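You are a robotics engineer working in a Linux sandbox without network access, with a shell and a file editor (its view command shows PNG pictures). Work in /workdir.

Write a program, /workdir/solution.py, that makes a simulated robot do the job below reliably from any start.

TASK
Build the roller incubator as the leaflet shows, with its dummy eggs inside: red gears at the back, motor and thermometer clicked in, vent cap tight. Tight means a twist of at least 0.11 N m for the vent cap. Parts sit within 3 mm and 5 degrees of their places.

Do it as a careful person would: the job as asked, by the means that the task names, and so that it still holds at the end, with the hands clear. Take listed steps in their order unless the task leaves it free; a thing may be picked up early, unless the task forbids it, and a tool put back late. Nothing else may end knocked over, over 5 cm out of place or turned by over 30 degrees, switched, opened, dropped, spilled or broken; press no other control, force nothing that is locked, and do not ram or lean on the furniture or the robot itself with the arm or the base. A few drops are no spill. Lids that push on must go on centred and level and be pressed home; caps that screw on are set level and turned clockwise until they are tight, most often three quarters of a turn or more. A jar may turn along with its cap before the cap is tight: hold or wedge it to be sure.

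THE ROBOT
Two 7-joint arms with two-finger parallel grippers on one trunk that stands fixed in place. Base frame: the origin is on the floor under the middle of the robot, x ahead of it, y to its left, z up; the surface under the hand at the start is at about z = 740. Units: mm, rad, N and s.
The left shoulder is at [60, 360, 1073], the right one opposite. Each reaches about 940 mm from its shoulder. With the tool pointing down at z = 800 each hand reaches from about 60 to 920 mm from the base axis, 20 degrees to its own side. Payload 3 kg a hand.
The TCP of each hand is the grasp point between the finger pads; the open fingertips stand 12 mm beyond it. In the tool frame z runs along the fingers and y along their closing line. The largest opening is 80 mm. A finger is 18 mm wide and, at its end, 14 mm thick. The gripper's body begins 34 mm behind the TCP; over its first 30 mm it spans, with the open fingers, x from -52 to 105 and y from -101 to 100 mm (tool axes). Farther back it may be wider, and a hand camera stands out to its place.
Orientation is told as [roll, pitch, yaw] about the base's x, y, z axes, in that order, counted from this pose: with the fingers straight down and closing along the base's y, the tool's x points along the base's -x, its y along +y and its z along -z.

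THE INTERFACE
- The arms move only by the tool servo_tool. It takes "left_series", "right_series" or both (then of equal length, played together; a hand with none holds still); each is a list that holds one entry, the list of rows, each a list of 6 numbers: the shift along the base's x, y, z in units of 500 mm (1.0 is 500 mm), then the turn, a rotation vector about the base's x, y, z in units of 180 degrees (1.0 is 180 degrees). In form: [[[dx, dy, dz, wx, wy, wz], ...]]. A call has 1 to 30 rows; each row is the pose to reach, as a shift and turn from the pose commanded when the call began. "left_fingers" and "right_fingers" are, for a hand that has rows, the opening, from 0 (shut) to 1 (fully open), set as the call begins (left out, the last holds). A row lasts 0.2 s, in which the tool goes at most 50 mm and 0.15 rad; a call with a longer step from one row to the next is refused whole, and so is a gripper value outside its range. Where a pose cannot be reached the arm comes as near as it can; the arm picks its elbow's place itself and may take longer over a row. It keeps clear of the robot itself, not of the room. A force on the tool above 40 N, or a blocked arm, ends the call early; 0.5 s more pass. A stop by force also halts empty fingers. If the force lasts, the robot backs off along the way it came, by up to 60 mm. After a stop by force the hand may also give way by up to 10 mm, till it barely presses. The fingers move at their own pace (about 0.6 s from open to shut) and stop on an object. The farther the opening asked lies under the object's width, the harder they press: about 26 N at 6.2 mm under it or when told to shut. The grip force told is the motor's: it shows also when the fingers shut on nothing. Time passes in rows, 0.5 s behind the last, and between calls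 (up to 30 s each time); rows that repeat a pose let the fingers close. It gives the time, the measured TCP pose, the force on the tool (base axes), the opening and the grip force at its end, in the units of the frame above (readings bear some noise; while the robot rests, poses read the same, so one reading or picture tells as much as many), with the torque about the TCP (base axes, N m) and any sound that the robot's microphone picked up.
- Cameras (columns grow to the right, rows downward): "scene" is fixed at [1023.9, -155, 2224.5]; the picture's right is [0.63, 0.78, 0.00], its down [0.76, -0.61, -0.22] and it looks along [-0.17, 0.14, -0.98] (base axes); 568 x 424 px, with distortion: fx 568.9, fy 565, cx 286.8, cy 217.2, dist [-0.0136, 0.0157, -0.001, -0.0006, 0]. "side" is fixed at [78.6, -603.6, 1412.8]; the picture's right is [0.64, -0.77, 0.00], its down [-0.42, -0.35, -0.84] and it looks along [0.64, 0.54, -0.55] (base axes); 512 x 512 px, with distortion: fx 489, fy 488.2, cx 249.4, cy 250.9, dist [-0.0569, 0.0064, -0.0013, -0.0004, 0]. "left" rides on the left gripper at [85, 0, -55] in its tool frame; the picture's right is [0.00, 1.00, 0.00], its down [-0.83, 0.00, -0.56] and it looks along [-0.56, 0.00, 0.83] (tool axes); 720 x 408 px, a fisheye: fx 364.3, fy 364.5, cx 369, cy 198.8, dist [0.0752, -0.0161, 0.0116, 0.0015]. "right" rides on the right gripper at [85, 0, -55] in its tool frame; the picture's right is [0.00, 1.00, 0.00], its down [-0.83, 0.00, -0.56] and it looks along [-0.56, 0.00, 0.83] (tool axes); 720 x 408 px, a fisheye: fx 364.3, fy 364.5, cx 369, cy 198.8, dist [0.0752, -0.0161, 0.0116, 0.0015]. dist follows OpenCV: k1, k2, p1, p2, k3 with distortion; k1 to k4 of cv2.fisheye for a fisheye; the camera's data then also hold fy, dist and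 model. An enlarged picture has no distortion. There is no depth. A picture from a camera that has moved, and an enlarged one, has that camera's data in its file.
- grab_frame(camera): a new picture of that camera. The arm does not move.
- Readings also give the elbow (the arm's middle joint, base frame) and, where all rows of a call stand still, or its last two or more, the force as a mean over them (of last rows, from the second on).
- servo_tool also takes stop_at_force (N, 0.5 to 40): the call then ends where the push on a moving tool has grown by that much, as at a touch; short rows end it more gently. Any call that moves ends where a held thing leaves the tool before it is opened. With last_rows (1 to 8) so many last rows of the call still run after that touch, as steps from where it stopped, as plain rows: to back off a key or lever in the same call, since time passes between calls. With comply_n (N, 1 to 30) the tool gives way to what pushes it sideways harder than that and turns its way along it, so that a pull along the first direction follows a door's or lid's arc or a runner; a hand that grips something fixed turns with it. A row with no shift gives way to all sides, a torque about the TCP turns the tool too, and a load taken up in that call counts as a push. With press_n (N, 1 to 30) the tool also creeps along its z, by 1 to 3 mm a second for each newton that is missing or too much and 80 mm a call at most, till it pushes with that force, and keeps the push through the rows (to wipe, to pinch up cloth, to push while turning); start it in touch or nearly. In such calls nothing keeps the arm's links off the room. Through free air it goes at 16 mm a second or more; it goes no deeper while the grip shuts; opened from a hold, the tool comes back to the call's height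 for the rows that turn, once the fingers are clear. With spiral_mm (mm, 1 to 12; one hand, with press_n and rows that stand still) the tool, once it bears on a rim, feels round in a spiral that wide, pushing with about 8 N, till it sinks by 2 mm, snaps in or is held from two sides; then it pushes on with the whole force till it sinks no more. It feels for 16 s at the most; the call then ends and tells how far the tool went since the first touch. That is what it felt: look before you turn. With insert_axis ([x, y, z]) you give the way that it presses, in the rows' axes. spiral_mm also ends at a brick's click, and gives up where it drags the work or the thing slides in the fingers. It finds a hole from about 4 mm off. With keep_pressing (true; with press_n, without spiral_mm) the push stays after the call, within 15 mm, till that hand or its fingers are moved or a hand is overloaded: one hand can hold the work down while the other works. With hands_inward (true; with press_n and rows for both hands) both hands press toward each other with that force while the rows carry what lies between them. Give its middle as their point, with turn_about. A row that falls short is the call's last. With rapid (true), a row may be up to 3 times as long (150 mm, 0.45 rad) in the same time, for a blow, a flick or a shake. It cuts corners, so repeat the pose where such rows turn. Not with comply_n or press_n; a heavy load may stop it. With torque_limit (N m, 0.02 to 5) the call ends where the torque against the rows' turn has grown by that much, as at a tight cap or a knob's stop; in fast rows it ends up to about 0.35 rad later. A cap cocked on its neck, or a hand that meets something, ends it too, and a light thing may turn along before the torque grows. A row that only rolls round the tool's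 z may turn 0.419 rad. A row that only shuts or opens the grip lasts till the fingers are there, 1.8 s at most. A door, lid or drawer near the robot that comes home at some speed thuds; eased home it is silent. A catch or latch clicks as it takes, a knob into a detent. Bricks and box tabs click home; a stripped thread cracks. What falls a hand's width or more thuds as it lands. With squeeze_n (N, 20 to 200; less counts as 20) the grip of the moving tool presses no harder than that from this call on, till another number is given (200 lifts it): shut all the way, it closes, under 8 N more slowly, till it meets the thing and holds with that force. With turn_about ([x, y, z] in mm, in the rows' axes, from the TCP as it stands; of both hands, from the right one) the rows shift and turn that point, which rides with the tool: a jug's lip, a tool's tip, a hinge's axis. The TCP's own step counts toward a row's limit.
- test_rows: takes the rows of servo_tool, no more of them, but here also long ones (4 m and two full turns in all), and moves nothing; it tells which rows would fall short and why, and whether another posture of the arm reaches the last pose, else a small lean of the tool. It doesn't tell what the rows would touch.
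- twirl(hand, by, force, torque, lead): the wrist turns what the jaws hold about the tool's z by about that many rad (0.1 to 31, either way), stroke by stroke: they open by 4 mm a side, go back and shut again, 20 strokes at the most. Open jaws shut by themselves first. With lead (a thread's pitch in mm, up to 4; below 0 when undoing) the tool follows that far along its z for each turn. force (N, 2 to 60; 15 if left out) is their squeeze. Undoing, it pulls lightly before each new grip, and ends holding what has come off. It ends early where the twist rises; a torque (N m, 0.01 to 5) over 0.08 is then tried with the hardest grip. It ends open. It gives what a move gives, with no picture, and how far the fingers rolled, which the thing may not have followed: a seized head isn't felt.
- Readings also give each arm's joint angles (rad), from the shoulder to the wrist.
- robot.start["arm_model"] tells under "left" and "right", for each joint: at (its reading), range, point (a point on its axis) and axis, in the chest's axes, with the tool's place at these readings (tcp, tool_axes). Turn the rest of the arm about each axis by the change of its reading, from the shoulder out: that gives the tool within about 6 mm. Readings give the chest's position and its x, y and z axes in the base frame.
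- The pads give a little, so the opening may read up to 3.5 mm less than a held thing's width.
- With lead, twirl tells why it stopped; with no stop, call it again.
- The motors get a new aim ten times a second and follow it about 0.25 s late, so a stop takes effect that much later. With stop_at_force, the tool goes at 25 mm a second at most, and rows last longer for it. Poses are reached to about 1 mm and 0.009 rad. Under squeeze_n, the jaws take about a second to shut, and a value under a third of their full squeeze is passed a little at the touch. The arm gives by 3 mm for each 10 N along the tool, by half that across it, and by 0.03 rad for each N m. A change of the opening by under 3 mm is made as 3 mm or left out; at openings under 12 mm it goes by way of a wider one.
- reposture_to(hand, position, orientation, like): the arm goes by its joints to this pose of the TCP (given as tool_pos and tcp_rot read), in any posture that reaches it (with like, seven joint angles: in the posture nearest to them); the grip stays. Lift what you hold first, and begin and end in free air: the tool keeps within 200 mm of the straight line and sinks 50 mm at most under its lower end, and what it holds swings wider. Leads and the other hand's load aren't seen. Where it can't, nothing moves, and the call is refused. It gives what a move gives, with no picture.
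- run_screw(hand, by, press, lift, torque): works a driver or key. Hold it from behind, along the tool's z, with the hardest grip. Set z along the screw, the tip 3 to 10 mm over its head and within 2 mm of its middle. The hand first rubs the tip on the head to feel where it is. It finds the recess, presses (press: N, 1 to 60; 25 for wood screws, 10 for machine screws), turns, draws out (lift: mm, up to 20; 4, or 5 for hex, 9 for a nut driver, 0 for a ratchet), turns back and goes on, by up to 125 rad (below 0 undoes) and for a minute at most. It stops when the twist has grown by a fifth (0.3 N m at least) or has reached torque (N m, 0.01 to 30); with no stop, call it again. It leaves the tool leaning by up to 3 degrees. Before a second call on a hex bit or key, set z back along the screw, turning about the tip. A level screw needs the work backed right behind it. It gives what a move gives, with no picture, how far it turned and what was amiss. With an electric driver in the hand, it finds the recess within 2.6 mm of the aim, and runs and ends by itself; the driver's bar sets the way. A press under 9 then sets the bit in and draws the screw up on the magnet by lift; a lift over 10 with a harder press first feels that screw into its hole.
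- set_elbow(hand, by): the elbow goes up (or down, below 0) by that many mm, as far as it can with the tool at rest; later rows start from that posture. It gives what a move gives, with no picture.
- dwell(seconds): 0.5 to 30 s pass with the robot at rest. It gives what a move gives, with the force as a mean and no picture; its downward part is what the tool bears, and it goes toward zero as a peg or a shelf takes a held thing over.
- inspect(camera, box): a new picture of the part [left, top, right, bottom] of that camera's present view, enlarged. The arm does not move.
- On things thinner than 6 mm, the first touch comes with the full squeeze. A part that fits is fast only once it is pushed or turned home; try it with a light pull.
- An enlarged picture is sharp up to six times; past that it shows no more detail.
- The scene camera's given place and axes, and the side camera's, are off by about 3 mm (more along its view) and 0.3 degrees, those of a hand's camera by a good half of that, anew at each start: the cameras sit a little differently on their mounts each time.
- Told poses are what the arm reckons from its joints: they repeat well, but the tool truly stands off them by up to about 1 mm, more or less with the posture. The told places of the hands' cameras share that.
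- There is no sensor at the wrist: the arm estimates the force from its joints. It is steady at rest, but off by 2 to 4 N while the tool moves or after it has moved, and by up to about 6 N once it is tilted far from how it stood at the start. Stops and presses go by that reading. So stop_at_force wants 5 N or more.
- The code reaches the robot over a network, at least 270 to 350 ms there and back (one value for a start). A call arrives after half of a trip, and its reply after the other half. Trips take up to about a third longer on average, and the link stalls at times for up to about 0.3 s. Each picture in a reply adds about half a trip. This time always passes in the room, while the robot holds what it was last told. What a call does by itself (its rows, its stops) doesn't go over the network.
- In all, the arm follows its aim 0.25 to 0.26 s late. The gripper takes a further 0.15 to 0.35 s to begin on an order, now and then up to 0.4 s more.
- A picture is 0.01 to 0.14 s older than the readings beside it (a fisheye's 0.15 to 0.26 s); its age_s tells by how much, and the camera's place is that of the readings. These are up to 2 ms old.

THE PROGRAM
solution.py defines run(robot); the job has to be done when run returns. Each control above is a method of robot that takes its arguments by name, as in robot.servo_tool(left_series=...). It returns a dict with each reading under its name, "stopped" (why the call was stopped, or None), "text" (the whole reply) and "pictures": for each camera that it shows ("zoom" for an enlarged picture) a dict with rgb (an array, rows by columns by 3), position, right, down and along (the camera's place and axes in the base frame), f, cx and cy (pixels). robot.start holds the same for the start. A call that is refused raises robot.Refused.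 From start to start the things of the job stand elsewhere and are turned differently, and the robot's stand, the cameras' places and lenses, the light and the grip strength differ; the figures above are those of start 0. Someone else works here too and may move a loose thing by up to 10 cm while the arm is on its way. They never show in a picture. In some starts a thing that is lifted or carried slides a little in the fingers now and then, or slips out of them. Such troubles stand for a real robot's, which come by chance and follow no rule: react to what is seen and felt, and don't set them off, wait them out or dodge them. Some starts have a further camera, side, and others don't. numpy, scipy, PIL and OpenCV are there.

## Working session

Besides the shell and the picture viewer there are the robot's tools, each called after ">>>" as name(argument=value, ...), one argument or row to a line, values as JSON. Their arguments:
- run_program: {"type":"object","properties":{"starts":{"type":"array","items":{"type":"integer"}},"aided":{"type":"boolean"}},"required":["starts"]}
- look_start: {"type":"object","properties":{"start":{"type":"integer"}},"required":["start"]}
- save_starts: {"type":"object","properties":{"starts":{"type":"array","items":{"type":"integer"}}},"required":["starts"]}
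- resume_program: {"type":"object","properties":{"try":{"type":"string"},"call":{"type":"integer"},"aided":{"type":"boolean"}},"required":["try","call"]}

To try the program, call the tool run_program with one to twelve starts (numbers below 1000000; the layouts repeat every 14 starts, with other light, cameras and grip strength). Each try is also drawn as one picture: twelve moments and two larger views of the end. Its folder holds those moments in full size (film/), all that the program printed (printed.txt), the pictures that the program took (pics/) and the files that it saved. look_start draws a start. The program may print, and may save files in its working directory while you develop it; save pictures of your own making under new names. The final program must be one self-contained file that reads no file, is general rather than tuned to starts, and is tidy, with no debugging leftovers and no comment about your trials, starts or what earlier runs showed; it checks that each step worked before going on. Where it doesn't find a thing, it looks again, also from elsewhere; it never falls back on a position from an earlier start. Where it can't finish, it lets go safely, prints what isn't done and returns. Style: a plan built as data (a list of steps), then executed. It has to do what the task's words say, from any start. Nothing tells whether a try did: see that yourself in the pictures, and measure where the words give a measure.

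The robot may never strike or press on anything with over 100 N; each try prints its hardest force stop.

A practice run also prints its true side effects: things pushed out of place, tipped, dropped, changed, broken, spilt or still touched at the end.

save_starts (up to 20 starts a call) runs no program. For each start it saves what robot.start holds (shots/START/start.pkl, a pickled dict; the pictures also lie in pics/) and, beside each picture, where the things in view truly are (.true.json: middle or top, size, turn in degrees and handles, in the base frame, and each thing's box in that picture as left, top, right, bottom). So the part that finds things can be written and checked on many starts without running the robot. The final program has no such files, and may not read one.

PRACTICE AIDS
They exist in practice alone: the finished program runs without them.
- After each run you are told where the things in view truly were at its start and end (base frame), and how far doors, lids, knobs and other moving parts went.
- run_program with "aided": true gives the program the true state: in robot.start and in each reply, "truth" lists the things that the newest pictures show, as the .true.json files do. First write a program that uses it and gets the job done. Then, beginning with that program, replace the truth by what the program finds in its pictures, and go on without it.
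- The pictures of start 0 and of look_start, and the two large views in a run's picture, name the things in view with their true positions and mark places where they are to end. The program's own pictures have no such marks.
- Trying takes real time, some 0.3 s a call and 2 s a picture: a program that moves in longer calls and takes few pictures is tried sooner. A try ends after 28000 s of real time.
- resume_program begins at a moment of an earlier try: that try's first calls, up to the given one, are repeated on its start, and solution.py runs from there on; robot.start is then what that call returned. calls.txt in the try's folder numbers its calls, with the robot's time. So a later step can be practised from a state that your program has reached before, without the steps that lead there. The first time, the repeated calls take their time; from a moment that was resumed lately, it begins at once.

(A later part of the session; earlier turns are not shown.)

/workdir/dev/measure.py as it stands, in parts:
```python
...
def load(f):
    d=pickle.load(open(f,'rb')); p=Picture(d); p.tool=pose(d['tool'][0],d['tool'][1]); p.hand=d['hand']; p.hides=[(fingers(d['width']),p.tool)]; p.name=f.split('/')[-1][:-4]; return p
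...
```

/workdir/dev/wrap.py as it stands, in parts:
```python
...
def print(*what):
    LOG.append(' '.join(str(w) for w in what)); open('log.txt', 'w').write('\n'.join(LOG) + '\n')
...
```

>>> run_program(
  starts=[100,101,102,103,104,105,106,107,108,109,110,111],
  aided=true,
)

```text
start 100: the program ran to its end; ended at 884 s after 379 calls; force stops 0; side effects: none; picture: runs/023_start100/film.png
truly, at the start (base frame, mm): water pan middle [661.0, 509.0, 750.0], turned -172.0 degrees; wick pot middle [557.0, -79.0, 763.0], turned 43.0 degrees; egg roller middle [833.0, -155.0, 764.0], turned -77.0 degrees; egg roller middle [843.0, -198.0, 764.0], turned -77.0 degrees; egg roller middle [854.0, -242.0, 764.0], turned -77.0 degrees; egg roller middle [864.0, -284.0, 764.0], turned -77.0 degrees; keeper bar middle [620.0, 149.0, 746.0], turned -102.0 degrees; keeper bar middle [624.0, -34.0, 746.0], turned -98.0 degrees; dummy egg middle [695.0, -129.0, 765.0], turned -85.0 degrees; dummy egg middle [700.0, -189.0, 765.0], turned -85.0 degrees; dummy egg middle [705.0, -249.0, 765.0], turned -85.0 degrees; incubator cover middle [884.0, 418.0, 797.0], turned -20.0 degrees; turning motor middle [919.0, -384.0, 757.0], turned 150.0 degrees; vent cap middle [765.0, 251.0, 747.0], turned 177.0 degrees; stem thermometer middle [564.0, 337.0, 760.0], turned 168.0 degrees; egg cradle middle [700.0, -189.0, 745.0], turned -85.0 degrees
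truly, at the end (base frame, mm): water pan middle [755.0, 71.0, 790.0], turned 90.0 degrees; wick pot middle [718.0, -47.0, 803.0], turned 12.0 degrees; egg roller middle [763.0, 92.0, 818.0], turned -90.0 degrees; egg roller middle [764.0, 4.0, 818.0], turned -90.0 degrees; egg roller middle [763.0, 138.0, 818.0], turned 90.0 degrees; egg roller middle [764.0, 50.0, 818.0], turned -90.0 degrees; keeper bar middle [831.0, 71.0, 831.0], turned -90.0 degrees; keeper bar middle [696.0, 72.0, 831.0], turned -90.0 degrees; dummy egg middle [733.0, 27.0, 839.0], turned -89.0 degrees; dummy egg middle [789.0, 71.0, 840.0], turned -91.0 degrees; dummy egg middle [733.0, 115.0, 839.0], turned -90.0 degrees; incubator cover middle [763.0, 46.0, 837.0], turned -90.0 degrees; turning motor middle [808.0, -47.0, 804.0], turned -90.0 degrees; vent cap middle [763.0, 138.0, 878.0], turned -118.0 degrees; stem thermometer middle [764.0, -46.0, 871.0], turned -46.0 degrees; thermometer stand middle [683.0, 322.0, 756.0], turned -90.0 degrees

ALL DONE 379 884 1200

start 101: the program ran to its end; ended at 1535 s after 572 calls; force stops 0; side effects: none; picture: runs/023_start101/film.png
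truly, at the start (base frame, mm): water pan middle [737.0, 455.0, 750.0], turned -175.0 degrees; wick pot middle [755.0, -357.0, 763.0], turned -107.0 degrees; egg roller middle [832.0, -129.0, 764.0], turned -93.0 degrees; egg roller middle [830.0, -173.0, 764.0], turned -93.0 degrees; egg roller middle [828.0, -218.0, 764.0], turned -93.0 degrees; egg roller middle [827.0, -261.0, 764.0], turned -93.0 degrees; keeper bar middle [615.0, 186.0, 746.0], turned 92.0 degrees; keeper bar middle [620.0, -215.0, 746.0], turned -97.0 degrees; dummy egg middle [696.0, -134.0, 765.0], turned -87.0 degrees; dummy egg middle [700.0, -194.0, 765.0], turned -87.0 degrees; dummy egg middle [703.0, -254.0, 765.0], turned -87.0 degrees; incubator cover middle [950.0, 484.0, 797.0], turned 178.0 degrees; turning motor middle [943.0, -373.0, 757.0], turned 43.0 degrees; vent cap middle [751.0, 319.0, 747.0], turned -22.0 degrees; stem thermometer middle [626.0, 335.0, 760.0], turned -88.0 degrees; thermometer stand middle [683.0, 372.0, 756.0], turned -90.0 degrees
truly, at the end (base frame, mm): water pan middle [756.0, 122.0, 790.0], turned 90.0 degrees; wick pot middle [719.0, 3.0, 803.0], turned -110.0 degrees; egg roller middle [764.0, 188.0, 818.0], turned -90.0 degrees; egg roller middle [764.0, 142.0, 818.0], turned -90.0 degrees; egg roller middle [764.0, 100.0, 818.0], turned 90.0 degrees; egg roller middle [763.0, 54.0, 818.0], turned -90.0 degrees; keeper bar middle [832.0, 121.0, 831.0], turned 90.0 degrees; keeper bar middle [695.0, 122.0, 831.0], turned -90.0 degrees; dummy egg middle [789.0, 121.0, 840.0], turned -86.0 degrees; dummy egg middle [733.0, 165.0, 839.0], turned -90.0 degrees; dummy egg middle [732.0, 77.0, 839.0], turned -90.0 degrees; incubator cover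 middle [764.0, 96.0, 837.0], turned -90.0 degrees; turning motor middle [808.0, 3.0, 804.0], turned -90.0 degrees; vent cap middle [764.0, 188.0, 878.0], turned 5.0 degrees; stem thermometer middle [764.0, 4.0, 871.0], turned 24.0 degrees; thermometer stand middle [683.0, 372.0, 756.0], turned -90.0 degrees

ALL DONE 572 1535 1859

start 102: the program ran to its end; ended at 955 s after 412 calls; force stops 0; side effects: none; picture: runs/023_start102/film.png
truly, at the start (base frame, mm): water pan middle [646.0, 497.0, 750.0], turned 54.0 degrees; wick pot middle [579.0, -205.0, 763.0], turned 64.0 degrees; egg roller middle [843.0, -163.0, 764.0], turned -86.0 degrees; egg roller middle [846.0, -207.0, 764.0], turned -86.0 degrees; egg roller middle [849.0, -252.0, 764.0], turned -86.0 degrees; egg roller middle [852.0, -295.0, 764.0], turned -86.0 degrees; keeper bar middle [652.0, 80.0, 746.0], turned 91.0 degrees; keeper bar middle [602.0, 53.0, 746.0], turned -95.0 degrees; dummy egg middle [659.0, -201.0, 765.0], turned -74.0 degrees; dummy egg middle [676.0, -259.0, 765.0], turned -74.0 degrees; dummy egg middle [692.0, -316.0, 765.0], turned -74.0 degrees; incubator cover middle [827.0, 371.0, 797.0], turned -95.0 degrees; turning motor middle [770.0, -447.0, 757.0], turned -136.0 degrees; vent cap middle [629.0, 220.0, 747.0], turned 161.0 degrees; stem thermometer middle [673.0, 362.0, 760.0], turned -110.0 degrees; egg cradle middle [676.0, -259.0, 745.0], turned -74.0 degrees
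truly, at the end (base frame, mm): water pan middle [756.0, 71.0, 790.0], turned -90.0 degrees; wick pot middle [718.0, -47.0, 803.0], turned 46.0 degrees; egg roller middle [764.0, 93.0, 818.0], turned -90.0 degrees; egg roller middle [764.0, 4.0, 818.0], turned -90.0 degrees; egg roller middle [763.0, 138.0, 818.0], turned 90.0 degrees; egg roller middle [763.0, 50.0, 818.0], turned -90.0 degrees; keeper bar middle [695.0, 70.0, 831.0], turned -90.0 degrees; keeper bar middle [830.0, 71.0, 831.0], turned 90.0 degrees; dummy egg middle [733.0, 115.0, 839.0], turned 91.0 degrees; dummy egg middle [733.0, 27.0, 839.0], turned -90.0 degrees; dummy egg middle [788.0, 71.0, 840.0], turned 90.0 degrees; incubator cover middle [763.0, 45.0, 837.0], turned -90.0 degrees; turning motor middle [808.0, -47.0, 804.0], turned -90.0 degrees; vent cap middle [763.0, 137.0, 878.0], turned 160.0 degrees; stem thermometer middle [763.0, -47.0, 871.0], turned 11.0 degrees; thermometer stand middle [683.0, 322.0, 756.0], turned -90.0 degrees

ALL DONE 412 954 1271

start 103: the program ran to its end; ended at 963 s after 403 calls; force stops 0; side effects: none; picture: runs/023_start103/film.png
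truly, at the start (base frame, mm): water pan middle [762.0, 543.0, 750.0], turned -99.0 degrees; wick pot middle [664.0, -393.0, 763.0], turned 16.0 degrees; egg roller middle [829.0, -166.0, 764.0], turned -84.0 degrees; egg roller middle [833.0, -210.0, 764.0], turned -84.0 degrees; egg roller middle [838.0, -255.0, 764.0], turned -84.0 degrees; egg roller middle [842.0, -297.0, 764.0], turned -84.0 degrees; keeper bar middle [609.0, 222.0, 746.0], turned 91.0 degrees; keeper bar middle [586.0, 30.0, 746.0], turned 114.0 degrees; dummy egg middle [703.0, -170.0, 765.0], turned -90.0 degrees; dummy egg middle [703.0, -230.0, 765.0], turned -90.0 degrees; dummy egg middle [703.0, -290.0, 765.0], turned -90.0 degrees; incubator cover middle [964.0, 448.0, 797.0], turned 138.0 degrees; turning motor middle [781.0, -450.0, 757.0], turned -5.0 degrees; vent cap middle [676.0, 228.0, 747.0], turned 173.0 degrees; stem thermometer middle [786.0, 270.0, 760.0], turned 33.0 degrees; egg cradle middle [703.0, -230.0, 745.0], turned -90.0 degrees
truly, at the end (base frame, mm): water pan middle [754.0, 72.0, 790.0], turned -90.0 degrees; wick pot middle [718.0, -47.0, 803.0], turned 10.0 degrees; egg roller middle [763.0, 50.0, 818.0], turned -90.0 degrees; egg roller middle [764.0, 4.0, 818.0], turned -90.0 degrees; egg roller middle [763.0, 138.0, 818.0], turned 90.0 degrees; egg roller middle [764.0, 93.0, 818.0], turned -90.0 degrees; keeper bar middle [831.0, 70.0, 831.0], turned 90.0 degrees; keeper bar middle [695.0, 70.0, 831.0], turned -90.0 degrees; dummy egg middle [734.0, 27.0, 839.0], turned -92.0 degrees; dummy egg middle [733.0, 115.0, 839.0], turned -90.0 degrees; dummy egg middle [786.0, 71.0, 840.0], turned 90.0 degrees; incubator cover middle [763.0, 45.0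, 837.0], turned -90.0 degrees; turning motor middle [808.0, -47.0, 804.0], turned -91.0 degrees; vent cap middle [763.0, 137.0, 878.0], turned -159.0 degrees; stem thermometer middle [762.0, -47.0, 871.0], turned -98.0 degrees; thermometer stand middle [683.0, 322.0, 756.0], turned -90.0 degrees

ALL DONE 403 963 1285

start 104: the program ran to its end; ended at 966 s after 400 calls; force stops 0; side effects: none; picture: runs/023_start104/film.png
truly, at the start (base frame, mm): water pan middle [629.0, 450.0, 750.0], turned -11.0 degrees; wick pot middle [680.0, -405.0, 763.0], turned -42.0 degrees; egg roller middle [837.0, -185.0, 764.0], turned -94.0 degrees; egg roller middle [834.0, -228.0, 764.0], turned -94.0 degrees; egg roller middle [831.0, -274.0, 764.0], turned -94.0 degrees; egg roller middle [828.0, -316.0, 764.0], turned -94.0 degrees; keeper bar middle [893.0, 177.0, 746.0], turned -59.0 degrees; keeper bar middle [620.0, -231.0, 746.0], turned 75.0 degrees; dummy egg middle [698.0, -205.0, 765.0], turned -92.0 degrees; dummy egg middle [696.0, -265.0, 765.0], turned -92.0 degrees; dummy egg middle [693.0, -325.0, 765.0], turned -92.0 degrees; incubator cover middle [933.0, 382.0, 797.0], turned -177.0 degrees; turning motor middle [771.0, -426.0, 757.0], turned 151.0 degrees; vent cap middle [678.0, 214.0, 747.0], turned 169.0 degrees; stem thermometer middle [722.0, 339.0, 760.0], turned -152.0 degrees; thermometer stand middle [683.0, 322.0, 756.0], turned -90.0 degrees
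truly, at the end (base frame, mm): water pan middle [756.0, 71.0, 790.0], turned -90.0 degrees; wick pot middle [719.0, -47.0, 803.0], turned -45.0 degrees; egg roller middle [764.0, 50.0, 818.0], turned -90.0 degrees; egg roller middle [764.0, 4.0, 818.0], turned -90.0 degrees; egg roller middle [764.0, 138.0, 818.0], turned 90.0 degrees; egg roller middle [764.0, 92.0, 818.0], turned -90.0 degrees; keeper bar middle [695.0, 70.0, 831.0], turned -90.0 degrees; keeper bar middle [831.0, 71.0, 831.0], turned 90.0 degrees; dummy egg middle [733.0, 27.0, 839.0], turned -91.0 degrees; dummy egg middle [732.0, 115.0, 839.0], turned 90.0 degrees; dummy egg middle [786.0, 71.0, 840.0], turned 87.0 degrees; incubator cover middle [762.0, 46.0, 837.0], turned -90.0 degrees; turning motor middle [808.0, -47.0, 804.0], turned -90.0 degrees; vent cap middle [763.0, 138.0, 878.0], turned 68.0 degrees; stem thermometer middle [762.0, -46.0, 871.0], turned 46.0 degrees; thermometer stand middle [683.0, 322.0, 756.0], turned -90.0 degrees

ALL DONE 400 966 1313

start 105: the program ran to its end; ended at 866 s after 349 calls; force stops 1, the hardest at 40 N; side effects: none; picture: runs/023_start105/film.png
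truly, at the start (base frame, mm): water pan middle [695.0, 492.0, 750.0], turned -59.0 degrees; wick pot middle [645.0, -301.0, 763.0], turned -157.0 degrees; egg roller middle [847.0, -139.0, 764.0], turned -95.0 degrees; egg roller middle [843.0, -183.0, 764.0], turned -95.0 degrees; egg roller middle [839.0, -228.0, 764.0], turned -95.0 degrees; egg roller middle [835.0, -271.0, 764.0], turned -95.0 degrees; keeper bar middle [597.0, 371.0, 746.0], turned -91.0 degrees; keeper bar middle [607.0, -148.0, 746.0], turned -111.0 degrees; dummy egg middle [701.0, -99.0, 765.0], turned -94.0 degrees; dummy egg middle [697.0, -159.0, 765.0], turned -94.0 degrees; dummy egg middle [692.0, -218.0, 765.0], turned -94.0 degrees; incubator cover middle [930.0, 507.0, 797.0], turned 22.0 degrees; turning motor middle [662.0, -382.0, 757.0], turned -135.0 degrees; vent cap middle [614.0, 128.0, 747.0], turned 20.0 degrees; stem thermometer middle [766.0, 348.0, 760.0], turned 89.0 degrees; thermometer stand middle [683.0, 372.0, 756.0], turned -90.0 degrees
truly, at the end (base frame, mm): water pan middle [755.0, 121.0, 790.0], turned -90.0 degrees; wick pot middle [719.0, 3.0, 803.0], turned -162.0 degrees; egg roller middle [764.0, 100.0, 818.0], turned -90.0 degrees; egg roller middle [764.0, 54.0, 818.0], turned -90.0 degrees; egg roller middle [763.0, 188.0, 818.0], turned 90.0 degrees; egg roller middle [764.0, 143.0, 818.0], turned -90.0 degrees; keeper bar middle [831.0, 121.0, 831.0], turned -90.0 degrees; keeper bar middle [695.0, 122.0, 831.0], turned -90.0 degrees; dummy egg middle [733.0, 77.0, 839.0], turned -90.0 degrees; dummy egg middle [788.0, 121.0, 840.0], turned -89.0 degrees; dummy egg middle [733.0, 165.0, 839.0], turned 90.0 degrees; incubator cover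 middle [762.0, 95.0, 837.0], turned -90.0 degrees; turning motor middle [808.0, 3.0, 804.0], turned -90.0 degrees; vent cap middle [762.0, 187.0, 878.0], turned 20.0 degrees; stem thermometer middle [763.0, 3.0, 871.0], turned -154.0 degrees; thermometer stand middle [683.0, 372.0, 756.0], turned -90.0 degrees

ALL DONE 349 866 1169

start 106: the program ran to its end; ended at 1261 s after 540 calls; force stops 0; side effects: none; picture: runs/023_start106/film.png
truly, at the start (base frame, mm): water pan middle [709.0, 533.0, 750.0], turned 180.0 degrees; wick pot middle [733.0, -329.0, 763.0], turned 43.0 degrees; egg roller middle [849.0, -89.0, 764.0], turned -99.0 degrees; egg roller middle [843.0, -133.0, 764.0], turned -99.0 degrees; egg roller middle [836.0, -178.0, 764.0], turned -99.0 degrees; egg roller middle [830.0, -220.0, 764.0], turned -99.0 degrees; keeper bar middle [596.0, 195.0, 746.0], turned -83.0 degrees; keeper bar middle [637.0, 82.0, 746.0], turned 91.0 degrees; dummy egg middle [663.0, -91.0, 765.0], turned -87.0 degrees; dummy egg middle [667.0, -151.0, 765.0], turned -87.0 degrees; dummy egg middle [670.0, -211.0, 765.0], turned -87.0 degrees; incubator cover middle [915.0, 536.0, 797.0], turned -1.0 degrees; turning motor middle [860.0, -358.0, 757.0], turned 132.0 degrees; vent cap middle [740.0, 331.0, 747.0], turned -55.0 degrees; stem thermometer middle [635.0, 373.0, 760.0], turned -40.0 degrees; egg cradle middle [667.0, -151.0, 745.0], turned -87.0 degrees
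truly, at the end (base frame, mm): water pan middle [754.0, 172.0, 790.0], turned 90.0 degrees; wick pot middle [719.0, 53.0, 803.0], turned 100.0 degrees; egg roller middle [762.0, 238.0, 818.0], turned -90.0 degrees; egg roller middle [763.0, 150.0, 818.0], turned -90.0 degrees; egg roller middle [763.0, 193.0, 818.0], turned 90.0 degrees; egg roller middle [763.0, 105.0, 818.0], turned -90.0 degrees; keeper bar middle [832.0, 171.0, 831.0], turned -90.0 degrees; keeper bar middle [695.0, 171.0, 831.0], turned 90.0 degrees; dummy egg middle [733.0, 127.0, 839.0], turned -91.0 degrees; dummy egg middle [732.0, 215.0, 839.0], turned -90.0 degrees; dummy egg middle [788.0, 171.0, 840.0], turned 91.0 degrees; incubator cover middle [762.0, 145.0, 837.0], turned -90.0 degrees; turning motor middle [808.0, 53.0, 804.0], turned 90.0 degrees; vent cap middle [763.0, 237.0, 878.0], turned 19.0 degrees; stem thermometer middle [762.0, 53.0, 871.0], turned -44.0 degrees; thermometer stand middle [683.0, 422.0, 756.0], turned -90.0 degrees

ALL DONE 540 1261 1577

start 107: the program ran to its end; ended at 887 s after 364 calls; force stops 0; side effects: none; picture: runs/023_start107/film.png
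truly, at the start (base frame, mm): water pan middle [666.0, 369.0, 750.0], turned 67.0 degrees; wick pot middle [702.0, -491.0, 763.0], turned 100.0 degrees; egg roller middle [834.0, -228.0, 764.0], turned -74.0 degrees; egg roller middle [846.0, -270.0, 764.0], turned -74.0 degrees; egg roller middle [858.0, -314.0, 764.0], turned -74.0 degrees; egg roller middle [869.0, -355.0, 764.0], turned -74.0 degrees; keeper bar middle [588.0, 60.0, 746.0], turned 79.0 degrees; keeper bar middle [646.0, -229.0, 746.0], turned -88.0 degrees; dummy egg middle [703.0, -220.0, 765.0], turned -90.0 degrees; dummy egg middle [703.0, -280.0, 765.0], turned -90.0 degrees; dummy egg middle [703.0, -340.0, 765.0], turned -90.0 degrees; incubator cover middle [836.0, 384.0, 797.0], turned -91.0 degrees; turning motor middle [854.0, -473.0, 757.0], turned 158.0 degrees; vent cap middle [585.0, 238.0, 747.0], turned 72.0 degrees; stem thermometer middle [736.0, 250.0, 760.0], turned -27.0 degrees; thermometer stand middle [682.0, 253.0, 756.0], turned -88.0 degrees
truly, at the end (base frame, mm): water pan middle [754.0, 21.0, 790.0], turned 90.0 degrees; wick pot middle [719.0, -97.0, 803.0], turned 125.0 degrees; egg roller middle [763.0, 0.0, 818.0], turned -90.0 degrees; egg roller middle [764.0, -46.0, 818.0], turned -90.0 degrees; egg roller middle [763.0, 88.0, 818.0], turned 90.0 degrees; egg roller middle [764.0, 42.0, 818.0], turned -90.0 degrees; keeper bar middle [832.0, 21.0, 831.0], turned 90.0 degrees; keeper bar middle [695.0, 20.0, 831.0], turned -90.0 degrees; dummy egg middle [734.0, -23.0, 839.0], turned -92.0 degrees; dummy egg middle [734.0, 65.0, 839.0], turned -90.0 degrees; dummy egg middle [789.0, 21.0, 840.0], turned -90.0 degrees; incubator cover middle [762.0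, -5.0, 837.0], turned -90.0 degrees; turning motor middle [808.0, -97.0, 804.0], turned -90.0 degrees; vent cap middle [763.0, 87.0, 878.0], turned 79.0 degrees; stem thermometer middle [762.0, -97.0, 871.0], turned -55.0 degrees; thermometer stand middle [682.0, 253.0, 756.0], turned -88.0 degrees

ALL DONE 364 886 1239

start 108: the program ran to its end; ended at 1024 s after 450 calls; force stops 0; side effects: none; picture: runs/023_start108/film.png
truly, at the start (base frame, mm): water pan middle [646.0, 499.0, 750.0], turned 138.0 degrees; wick pot middle [723.0, -485.0, 763.0], turned -45.0 degrees; egg roller middle [859.0, -155.0, 764.0], turned -103.0 degrees; egg roller middle [849.0, -198.0, 764.0], turned -103.0 degrees; egg roller middle [839.0, -242.0, 764.0], turned -103.0 degrees; egg roller middle [829.0, -284.0, 764.0], turned -103.0 degrees; keeper bar middle [617.0, 157.0, 746.0], turned -104.0 degrees; keeper bar middle [636.0, -66.0, 746.0], turned 126.0 degrees; dummy egg middle [667.0, -184.0, 765.0], turned -85.0 degrees; dummy egg middle [673.0, -244.0, 765.0], turned -85.0 degrees; dummy egg middle [679.0, -303.0, 765.0], turned -85.0 degrees; incubator cover middle [835.0, 379.0, 797.0], turned -82.0 degrees; turning motor middle [854.0, -387.0, 757.0], turned 132.0 degrees; vent cap middle [605.0, 277.0, 747.0], turned -122.0 degrees; stem thermometer middle [580.0, 356.0, 760.0], turned 171.0 degrees; thermometer stand middle [683.0, 322.0, 756.0], turned -90.0 degrees
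truly, at the end (base frame, mm): water pan middle [756.0, 72.0, 790.0], turned 90.0 degrees; wick pot middle [719.0, -47.0, 803.0], turned -29.0 degrees; egg roller middle [763.0, 138.0, 818.0], turned -90.0 degrees; egg roller middle [764.0, 50.0, 818.0], turned -90.0 degrees; egg roller middle [763.0, 93.0, 818.0], turned 90.0 degrees; egg roller middle [763.0, 4.0, 818.0], turned -90.0 degrees; keeper bar middle [832.0, 70.0, 831.0], turned -90.0 degrees; keeper bar middle [695.0, 71.0, 831.0], turned 89.0 degrees; dummy egg middle [733.0, 27.0, 839.0], turned -90.0 degrees; dummy egg middle [790.0, 71.0, 840.0], turned 91.0 degrees; dummy egg middle [734.0, 115.0, 839.0], turned 90.0 degrees; incubator cover middle [763.0, 45.0, 837.0], turned -90.0 degrees; turning motor middle [808.0, -47.0, 804.0], turned -90.0 degrees; vent cap middle [762.0, 137.0, 878.0], turned -120.0 degrees; stem thermometer middle [763.0, -47.0, 871.0], turned 7.0 degrees; thermometer stand middle [683.0, 322.0, 756.0], turned -90.0 degrees

ALL DONE 450 1024 1324

start 109: the program ran to its end; ended at 1014 s after 441 calls; force stops 0; side effects: none; picture: runs/023_start109/film.png
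truly, at the start (base frame, mm): water pan middle [649.0, 465.0, 750.0], turned 47.0 degrees; wick pot middle [917.0, -483.0, 763.0], turned -52.0 degrees; egg roller middle [836.0, -222.0, 764.0], turned -89.0 degrees; egg roller middle [837.0, -266.0, 764.0], turned -89.0 degrees; egg roller middle [838.0, -311.0, 764.0], turned -89.0 degrees; egg roller middle [839.0, -354.0, 764.0], turned -89.0 degrees; keeper bar middle [623.0, 32.0, 746.0], turned -107.0 degrees; keeper bar middle [577.0, -212.0, 746.0], turned 86.0 degrees; dummy egg middle [684.0, -219.0, 765.0], turned -105.0 degrees; dummy egg middle [668.0, -277.0, 765.0], turned -105.0 degrees; dummy egg middle [653.0, -335.0, 765.0], turned -105.0 degrees; incubator cover middle [834.0, 301.0, 797.0], turned -92.0 degrees; turning motor middle [807.0, -468.0, 757.0], turned -7.0 degrees; vent cap middle [690.0, 157.0, 747.0], turned 66.0 degrees; stem thermometer middle [579.0, 303.0, 760.0], turned 178.0 degrees; egg cradle middle [668.0, -277.0, 745.0], turned -105.0 degrees
truly, at the end (base frame, mm): water pan middle [756.0, 21.0, 790.0], turned -90.0 degrees; wick pot middle [718.0, -97.0, 803.0], turned 80.0 degrees; egg roller middle [764.0, 0.0, 818.0], turned -90.0 degrees; egg roller middle [764.0, -46.0, 818.0], turned -90.0 degrees; egg roller middle [763.0, 88.0, 818.0], turned 90.0 degrees; egg roller middle [764.0, 42.0, 818.0], turned -90.0 degrees; keeper bar middle [695.0, 22.0, 831.0], turned 90.0 degrees; keeper bar middle [831.0, 20.0, 831.0], turned 91.0 degrees; dummy egg middle [734.0, -23.0, 839.0], turned -90.0 degrees; dummy egg middle [733.0, 65.0, 839.0], turned -90.0 degrees; dummy egg middle [787.0, 21.0, 840.0], turned 89.0 degrees; incubator cover middle [763.0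, -5.0, 837.0], turned -90.0 degrees; turning motor middle [808.0, -97.0, 804.0], turned -90.0 degrees; vent cap middle [763.0, 87.0, 878.0], turned 129.0 degrees; stem thermometer middle [763.0, -97.0, 871.0], turned -130.0 degrees; egg cradle middle [668.0, -277.0, 745.0], turned -105.0 degrees

ALL DONE 441 1014 1367

start 110: the program ran to its end; ended at 1004 s after 432 calls; force stops 0; side effects: none; picture: runs/023_start110/film.png
truly, at the start (base frame, mm): water pan middle [672.0, 513.0, 750.0], turned 38.0 degrees; wick pot middle [708.0, -460.0, 763.0], turned 63.0 degrees; egg roller middle [839.0, -169.0, 764.0], turned -83.0 degrees; egg roller middle [844.0, -212.0, 764.0], turned -83.0 degrees; egg roller middle [850.0, -257.0, 764.0], turned -83.0 degrees; egg roller middle [855.0, -300.0, 764.0], turned -83.0 degrees; keeper bar middle [614.0, 82.0, 746.0], turned -98.0 degrees; keeper bar middle [642.0, -105.0, 746.0], turned 89.0 degrees; dummy egg middle [712.0, -189.0, 765.0], turned -90.0 degrees; dummy egg middle [712.0, -249.0, 765.0], turned -90.0 degrees; dummy egg middle [712.0, -309.0, 765.0], turned -90.0 degrees; incubator cover middle [860.0, 375.0, 797.0], turned -91.0 degrees; turning motor middle [825.0, -509.0, 757.0], turned -152.0 degrees; vent cap middle [657.0, 204.0, 747.0], turned -70.0 degrees; stem thermometer middle [613.0, 419.0, 760.0], turned 78.0 degrees; thermometer stand middle [683.0, 322.0, 756.0], turned -90.0 degrees
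truly, at the end (base frame, mm): water pan middle [756.0, 70.0, 790.0], turned -90.0 degrees; wick pot middle [718.0, -46.0, 803.0], turned 75.0 degrees; egg roller middle [764.0, 50.0, 818.0], turned -90.0 degrees; egg roller middle [763.0, 4.0, 818.0], turned -90.0 degrees; egg roller middle [763.0, 138.0, 818.0], turned 90.0 degrees; egg roller middle [764.0, 92.0, 818.0], turned -90.0 degrees; keeper bar middle [832.0, 70.0, 831.0], turned -90.0 degrees; keeper bar middle [694.0, 70.0, 831.0], turned 90.0 degrees; dummy egg middle [787.0, 71.0, 840.0], turned -91.0 degrees; dummy egg middle [733.0, 115.0, 839.0], turned -90.0 degrees; dummy egg middle [734.0, 27.0, 839.0], turned -90.0 degrees; incubator cover middle [762.0, 46.0, 837.0], turned -90.0 degrees; turning motor middle [808.0, -47.0, 804.0], turned -90.0 degrees; vent cap middle [763.0, 138.0, 878.0], turned -179.0 degrees; stem thermometer middle [762.0, -46.0, 871.0], turned 44.0 degrees; thermometer stand middle [683.0, 322.0, 756.0], turned -90.0 degrees

ALL DONE 432 1004 1344

start 111: the program ran to its end; ended at 906 s after 385 calls; force stops 0; side effects: none; picture: runs/023_start111/film.png
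truly, at the start (base frame, mm): water pan middle [675.0, 448.0, 750.0], turned -37.0 degrees; wick pot middle [853.0, -461.0, 763.0], turned -30.0 degrees; egg roller middle [831.0, -216.0, 764.0], turned -88.0 degrees; egg roller middle [833.0, -260.0, 764.0], turned -88.0 degrees; egg roller middle [835.0, -306.0, 764.0], turned -88.0 degrees; egg roller middle [836.0, -348.0, 764.0], turned -88.0 degrees; keeper bar middle [642.0, 148.0, 746.0], turned -99.0 degrees; keeper bar middle [600.0, -93.0, 746.0], turned -85.0 degrees; dummy egg middle [679.0, -174.0, 765.0], turned -89.0 degrees; dummy egg middle [680.0, -234.0, 765.0], turned -89.0 degrees; dummy egg middle [681.0, -294.0, 765.0], turned -89.0 degrees; incubator cover middle [895.0, 422.0, 797.0], turned -174.0 degrees; turning motor middle [724.0, -463.0, 757.0], turned -53.0 degrees; vent cap middle [596.0, 259.0, 747.0], turned 15.0 degrees; stem thermometer middle [594.0, 293.0, 760.0], turned -84.0 degrees; egg cradle middle [680.0, -234.0, 745.0], turned -89.0 degrees
truly, at the end (base frame, mm): water pan middle [756.0, 71.0, 790.0], turned -90.0 degrees; wick pot middle [718.0, -47.0, 803.0], turned 42.0 degrees; egg roller middle [764.0, 50.0, 818.0], turned -90.0 degrees; egg roller middle [764.0, 4.0, 818.0], turned -90.0 degrees; egg roller middle [764.0, 138.0, 818.0], turned 90.0 degrees; egg roller middle [764.0, 92.0, 818.0], turned -90.0 degrees; keeper bar middle [696.0, 71.0, 831.0], turned -90.0 degrees; keeper bar middle [831.0, 71.0, 831.0], turned 90.0 degrees; dummy egg middle [733.0, 27.0, 839.0], turned -90.0 degrees; dummy egg middle [734.0, 115.0, 839.0], turned 89.0 degrees; dummy egg middle [787.0, 71.0, 840.0], turned 89.0 degrees; incubator cover middle [764.0,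 46.0, 837.0], turned -90.0 degrees; turning motor middle [808.0, -47.0, 804.0], turned -90.0 degrees; vent cap middle [764.0, 138.0, 878.0], turned 24.0 degrees; stem thermometer middle [764.0, -46.0, 871.0], turned 155.0 degrees; thermometer stand middle [683.0, 322.0, 756.0], turned -90.0 degrees

ALL DONE 385 906 1200
```

```bash
cd /workdir; cp -r src src_023; grep -c "" runs/023_*/log.txt | tr '\n' ' '; echo; grep -n "Trying\|Looking from\| find \|stopped:" runs/023_*/log.txt | grep -v "sank and bears\|twirl stopped\|snap\|click" | cut -c10-210
```

```text
runs/023_start100/log.txt:205 runs/023_start101/log.txt:257 runs/023_start102/log.txt:207 runs/023_start103/log.txt:202 runs/023_start104/log.txt:206 runs/023_start105/log.txt:186 runs/023_start106/log.txt:255 runs/023_start107/log.txt:196 runs/023_start108/log.txt:221 runs/023_start109/log.txt:219 runs/023_start110/log.txt:223 runs/023_start111/log.txt:197 
start101/log.txt:5:  31 find roller rack 0.52 [ 829.8 -198.2  743. ] [-0.  0.  1.]
start101/log.txt:6:  31 find roller rack 0.0 [975.8 528.4 743. ] [0. 0. 1.]
start101/log.txt:7:  39 find roller rack 0.46 [ 817.2 -211.8  743. ] [-0. -0.  1.]
start101/log.txt:9:  57 find roller rack 0.13 [749.1 313.1 743. ] [-0.  0.  1.]
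start101/log.txt:10:  65 find roller rack 0.12 [715.9 445.5 743. ] [-0. -0.  1.]
start101/log.txt:11:  72 find roller rack 0.14 [689.3 371.5 743. ] [-0.  0.  1.]
start101/log.txt:12:  80 find roller rack 0.52 [ 828.9 -198.9  743. ] [ 0. -0.  1.]
start101/log.txt:13:  80 find roller rack 0.0 [976.2 528.2 743. ] [-0. -0.  1.]
start101/log.txt:14:  88 find roller rack 0.5 [ 829.7 -197.7  743. ] [0. 0. 1.]
start101/log.txt:16: 106 find roller rack 0.13 [747.5 315.3 743. ] [-0.  0.  1.]
start101/log.txt:17: 114 find roller rack 0.12 [716.2 445.4 743. ] [ 0. -0.  1.]
start101/log.txt:18: 121 find roller rack 0.14 [688.8 371.3 743. ] [-0.  0.  1.]
start101/log.txt:19: 129 find roller rack 0.53 [ 829.8 -198.   743. ] [ 0. -0.  1.]
start101/log.txt:20: 129 find roller rack 0.0 [973.7 471.7 743. ] [-0.  0.  1.]
start101/log.txt:21: 135 find roller rack 0.31 [961.8 485.1 743. ] [0. 0. 1.]
start101/log.txt:23: 142 find egg cradle 0.76 [ 700.2 -195.2  743. ] [-0. -0.  1.]
start101/log.txt:35: 142 find incubator cover 0.0 [950.7 481.9 785. ] [0. 0. 1.]
start101/log.txt:36: 150 find incubator cover 0.78 [951.1 482.6 785. ] [0. 0. 1.]
start101/log.txt:129: 331 find egg roller 0.7 [ 668.5 -421.5  754.7] [ 0. -0.  1.]
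start101/log.txt:151: 375 find egg roller 0.71 [ 664.7 -419.2  754.7] [0. 0. 1.]
start103/log.txt:44:      #82 servo_tool stopped: stopped in row 8 (right hand): the held thing left the tool [array([ 479.9,  399.7, 1099.8]), array([ 679.2, -394.3,  789.7])]
start103/log.txt:45:Trying again, as the right arm was stopped: stopped in row 8 (right hand): the held thing left the tool; the commanded pose is now the measured one.
start103/log.txt:46:  93 find turning motor 0.81 [ 734.1 -424.7  757. ] [ 0.9 -0.5  0. ]
start105/log.txt:111:      #206 servo_tool stopped: stopped in row 2 (right hand): the force on the tool passed its limit at 40 N (the readings are from after the stop) [array([ 479.6,  399.6, 1099.9])
start106/log.txt:125:      #255 servo_tool stopped: stopped in row 21 (left hand): the held thing left the tool [array([597. , 675.1, 832.4]), array([ 480.3, -400. , 1099.8])]
start106/log.txt:126:Trying again, as the left arm was stopped: stopped in row 21 (left hand): the held thing left the tool; the commanded pose is now the measured one.
start106/log.txt:128: 267 find keeper bar 0.77 [655.  577.9 746.3] [-0. -0.  1.]
start106/log.txt:168: 367 find keeper bar 0.84 [649.1  33.5 746. ] [-0. -0.  1.]
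start107/log.txt:23:  43 find wick pot 0.76 [ 725.8 -545.7  757. ] [-0.  0.  1.]
start108/log.txt:127:      #247 servo_tool stopped: stopped in row 4 (right hand): the held thing left the tool [array([ 480.3,  400.3, 1100.7]), array([576.6, -11.6, 781. ])]
start108/log.txt:128:Trying again, as the right arm was stopped: stopped in row 4 (right hand): the held thing left the tool; the commanded pose is now the measured one.
start108/log.txt:129: 259 find keeper bar 0.85 [613.5 -71.5 746. ] [-0. -0.  1.]
start108/log.txt:190:      #381 servo_tool stopped: stopped in row 4 (left hand): the held thing left the tool [array([662.1, 438.2, 785.1]), array([ 479.9, -399.3, 1099.9])]
start108/log.txt:191:Trying again, as the left arm was stopped: stopped in row 4 (left hand): the held thing left the tool; the commanded pose is now the measured one.
start108/log.txt:192: 393 find stem thermometer 0.84 [661.9 424.3 746.5] [ 0. -0. -1.]
start110/log.txt:34:      #63 servo_tool stopped: stopped in row 4 (left hand): the held thing left the tool [array([675.4, 495.8, 796.9]), array([ 480.9, -400.1, 1099.9])]
start110/log.txt:35:Trying again, as the left arm was stopped: stopped in row 4 (left hand): the held thing left the tool; the commanded pose is now the measured one.
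start110/log.txt:37:  74 find water pan 0.73 [671.1 514.8 741.4] [-0.  0.  1.]
start110/log.txt:121:      #232 servo_tool stopped: stopped in row 4 (left hand): the held thing left the tool [array([603.3, 192.2, 782.3]), array([ 480. , -400.1, 1100.3])]
start110/log.txt:122:Trying again, as the left arm was stopped: stopped in row 4 (left hand): the held thing left the tool; the commanded pose is now the measured one.
start110/log.txt:123: 245 find keeper bar 0.84 [597.3 150.5 746. ] [-0. -0.  1.]
```

```bash
cd /workdir && export OMP_NUM_THREADS=1 OPENBLAS_NUM_THREADS=1 && sed -n '1,40p' runs/023_start101/log.txt | cut -c1-170 | grep -v "find roller rack"; sed -n '120,132p' runs/023_start101/log.txt | cut -c1-170; sed -n '102,118p' runs/023_start105/log.txt | cut -c1-250; cat dev/show.py; python3 -c "
import pickle;print(list(pickle.load(open('runs/023_start101/looks.pkl','rb')))[:16])"
```

```text
== -2 call 0 t=0 real=0
  23 base 0.66 [763.1  93.7 740.2]
  23 incubator cover [(0.42, array([ 809., -172.])), (0.39, array([ 803., -189.]))]
  23 roller rack [(0.52, array([ 829., -197.])), (0.36, array([976., 528.]))]
  50 leads [(0.53, array([ 830., -197.])), (0.37, array([976., 528.])), (0.35, array([ 856., -198.]))] [array([752., 316.]), array([718., 450.]), array([686., 370.]), arr
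  99 leads [(0.52, array([ 829., -197.])), (0.34, array([974., 472.])), (0.31, array([957., 483.]))] [array([752., 316.]), array([716., 450.]), array([686., 372.]), array
 135 egg cradle [(0.65, array([ 699., -195.])), (0.54, array([ 696., -137.]))]
 142 find egg cradle 0.76 [ 700.2 -195.2  743. ] [-0. -0.  1.]
 142    TRUE-est [-0.2  1.2 -1. ] yaw -87.0 tilt 0
 142 water pan [(0.77, array([737., 454.])), (0.47, array([704., 452.]))]
 142 wick pot [(0.75, array([ 755., -358.])), (0.38, array([708., 423.]))]
 142 vent cap [(0.83, array([752., 318.])), (0.43, array([540., 723.]))]
 142 keeper bar [(0.87, array([614., 185.])), (0.84, array([ 620., -216.]))]
 142 keeper bar [(0.84, array([ 620., -216.])), (0.28, array([ 621., -220.]))]
 142 turning motor [(0.84, array([ 924., -390.])), (0.73, array([ 927., -359.]))]
 142 thermometer stand [(0.83, array([683., 371.])), (0.38, array([634., 334.]))]
 142 stem thermometer [(0.87, array([626., 334.])), (0.5, array([626., 338.]))]
 142 leads [(0.84, array([951., 482.])), (0.65, array([951., 482.])), (0.47, array([936., 481.]))] [array([910., 406.]), array([904., 594.]), array([1078.,  522.]), array
 142   flat [(0.0, array([951., 482., 740.]))] askew [(0.0, array([951., 482., 740.]))]
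 142 find incubator cover 0.0 [950.7 481.9 785. ] [0. 0. 1.]
 150 find incubator cover 0.78 [951.1 482.6 785. ] [0. 0. 1.]
 150    TRUE-est [-1.1  1.4 -0. ] yaw 178.0 tilt 0
== -1 call 150 t=556 real=787
 150 early turning motor DRAG0 r30 [-70.   0.]
 154   sees turning motor 0.84 [ 0.5  0.1 -0. ] 0.3
 308   sees egg roller 0.57 [-8.4  1.7 -0. ] 0.0
 308 move egg roller r0>0 w24 [15] via [ 660. -420.]
 310   sees egg roller 0.58 [0.3 0.4 0. ] 0.0
 314   grip False [-0.2  0.4  0.7] 22.8 24 [ 4.8 -0.5  1.8]
 318   in hand 79 0.36 [0. 0. 0.] 0.0
 318    TRUE-est [ 7.8 -1.4 -0.1] yaw -104.0 tilt 90
 320   set [ 1.1  0.5 -0.2] [ 2.1 -0.3 -0.1] 22.8
 325   sees egg roller 0.46 [0.8 0.9 0. ] 0.1
 331   flat [(0.7, array([ 668., -421.,  755.])), (0.46, array([ 661., -419.,  755.]))] askew [(0.71, array([ 668., -421.,  755.])), (0.45, array([ 609., -406.,  755.]))]
 331 find egg roller 0.7 [ 668.5 -421.5  754.7] [ 0. -0.  1.]
 331    TRUE-est [0.5 0.5 0.3] yaw -105.0 tilt 90
 331 move egg roller r20>20 w24 [7]
 333   sees egg roller 0.72 [-0.3  0.3 -0. ] 0.0
 192   left 0.82 [-0.9 -0.7 -0. ] [ 0.  -0.   0.2]
 192    TRUE-est [ 0.6 -1.1 -0. ] yaw -90.0 tilt 0
== 8 call 192 t=433 real=660
 192 move keeper bar r10>10 w13 [6]
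 196   sees keeper bar 0.84 [-0.4 -0.3  0. ] 0.1
 200   grip False [0.  0.1 0.2] 12.5 13 [ 0.5  1.1 -2.4]
 204   in hand 87 0.65 [-0.1  0.  -0.3] 0.0
 204    TRUE-est [-0.  -0.1 -0.3] yaw -90.0 tilt 0
 204   site 0.26 [-0.2 -0.4  0.1]
      #206 servo_tool stopped: stopped in row 2 (right hand): the force on the tool passed its limit at 40 N (the readings are from after the stop) [array([ 479.6,  399.6, 1099.9]), array([694.5,  78. , 842.7])]
 206   set [ 0.  -0.2  0.2] [-0.7  3.4 -0.7] 12.5
 211   left 0.84 [-0.5  0.  -0. ] [-0.2  0.   0.2]
 211    TRUE-est [ 0.6 -0.1 -0. ] yaw -90.0 tilt 0
== 9 call 211 t=471 real=701
 211 move dummy egg l20>20 w38 [5]
 214   sees dummy egg 0.78 [-0.5  0.1 -0. ] 1.0
 218   grip False [-0.2 -0.5  0.4] 36.4 38 [-0.5  0.9 -1.6]
exec(open('/workdir/dev/tr.py').read())
# show.py run cols zoom n1 n2 ... (n with r suffix: raw)
run,cols,k=sys.argv[1],int(sys.argv[2]),float(sys.argv[3]); ims=[]
for n in sys.argv[4:]:
    p,W=shot(run,int(n.strip('r'))); B=[(w.kind.solids,p.tool@w.held if getattr(w,'held',None) is not None else w.T) for w in W]
    im=draw(p,[] if 'r' in n else B,k,3); cv2.putText(im,n,(4,20),0,0.7,(0,255,255),2); ims.append(im)
while len(ims)%cols: ims.append(ims[0]*0)
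cv2.imwrite('/tmp/s.png',np.vstack([np.hstack(ims[i:i+cols]) for i in range(0,len(ims),cols)]))
[3, 5, 8, 10, 12, 14, 16, 19, 21, 23, 26, 29, 31, 34, 36, 39]
```

```bash
cd /workdir && export OMP_NUM_THREADS=1 OPENBLAS_NUM_THREADS=1 && python3 dev/show.py 023_start101 2 1 3r 8r 10r 26r 29r 31r
```

```text
(no output)
```

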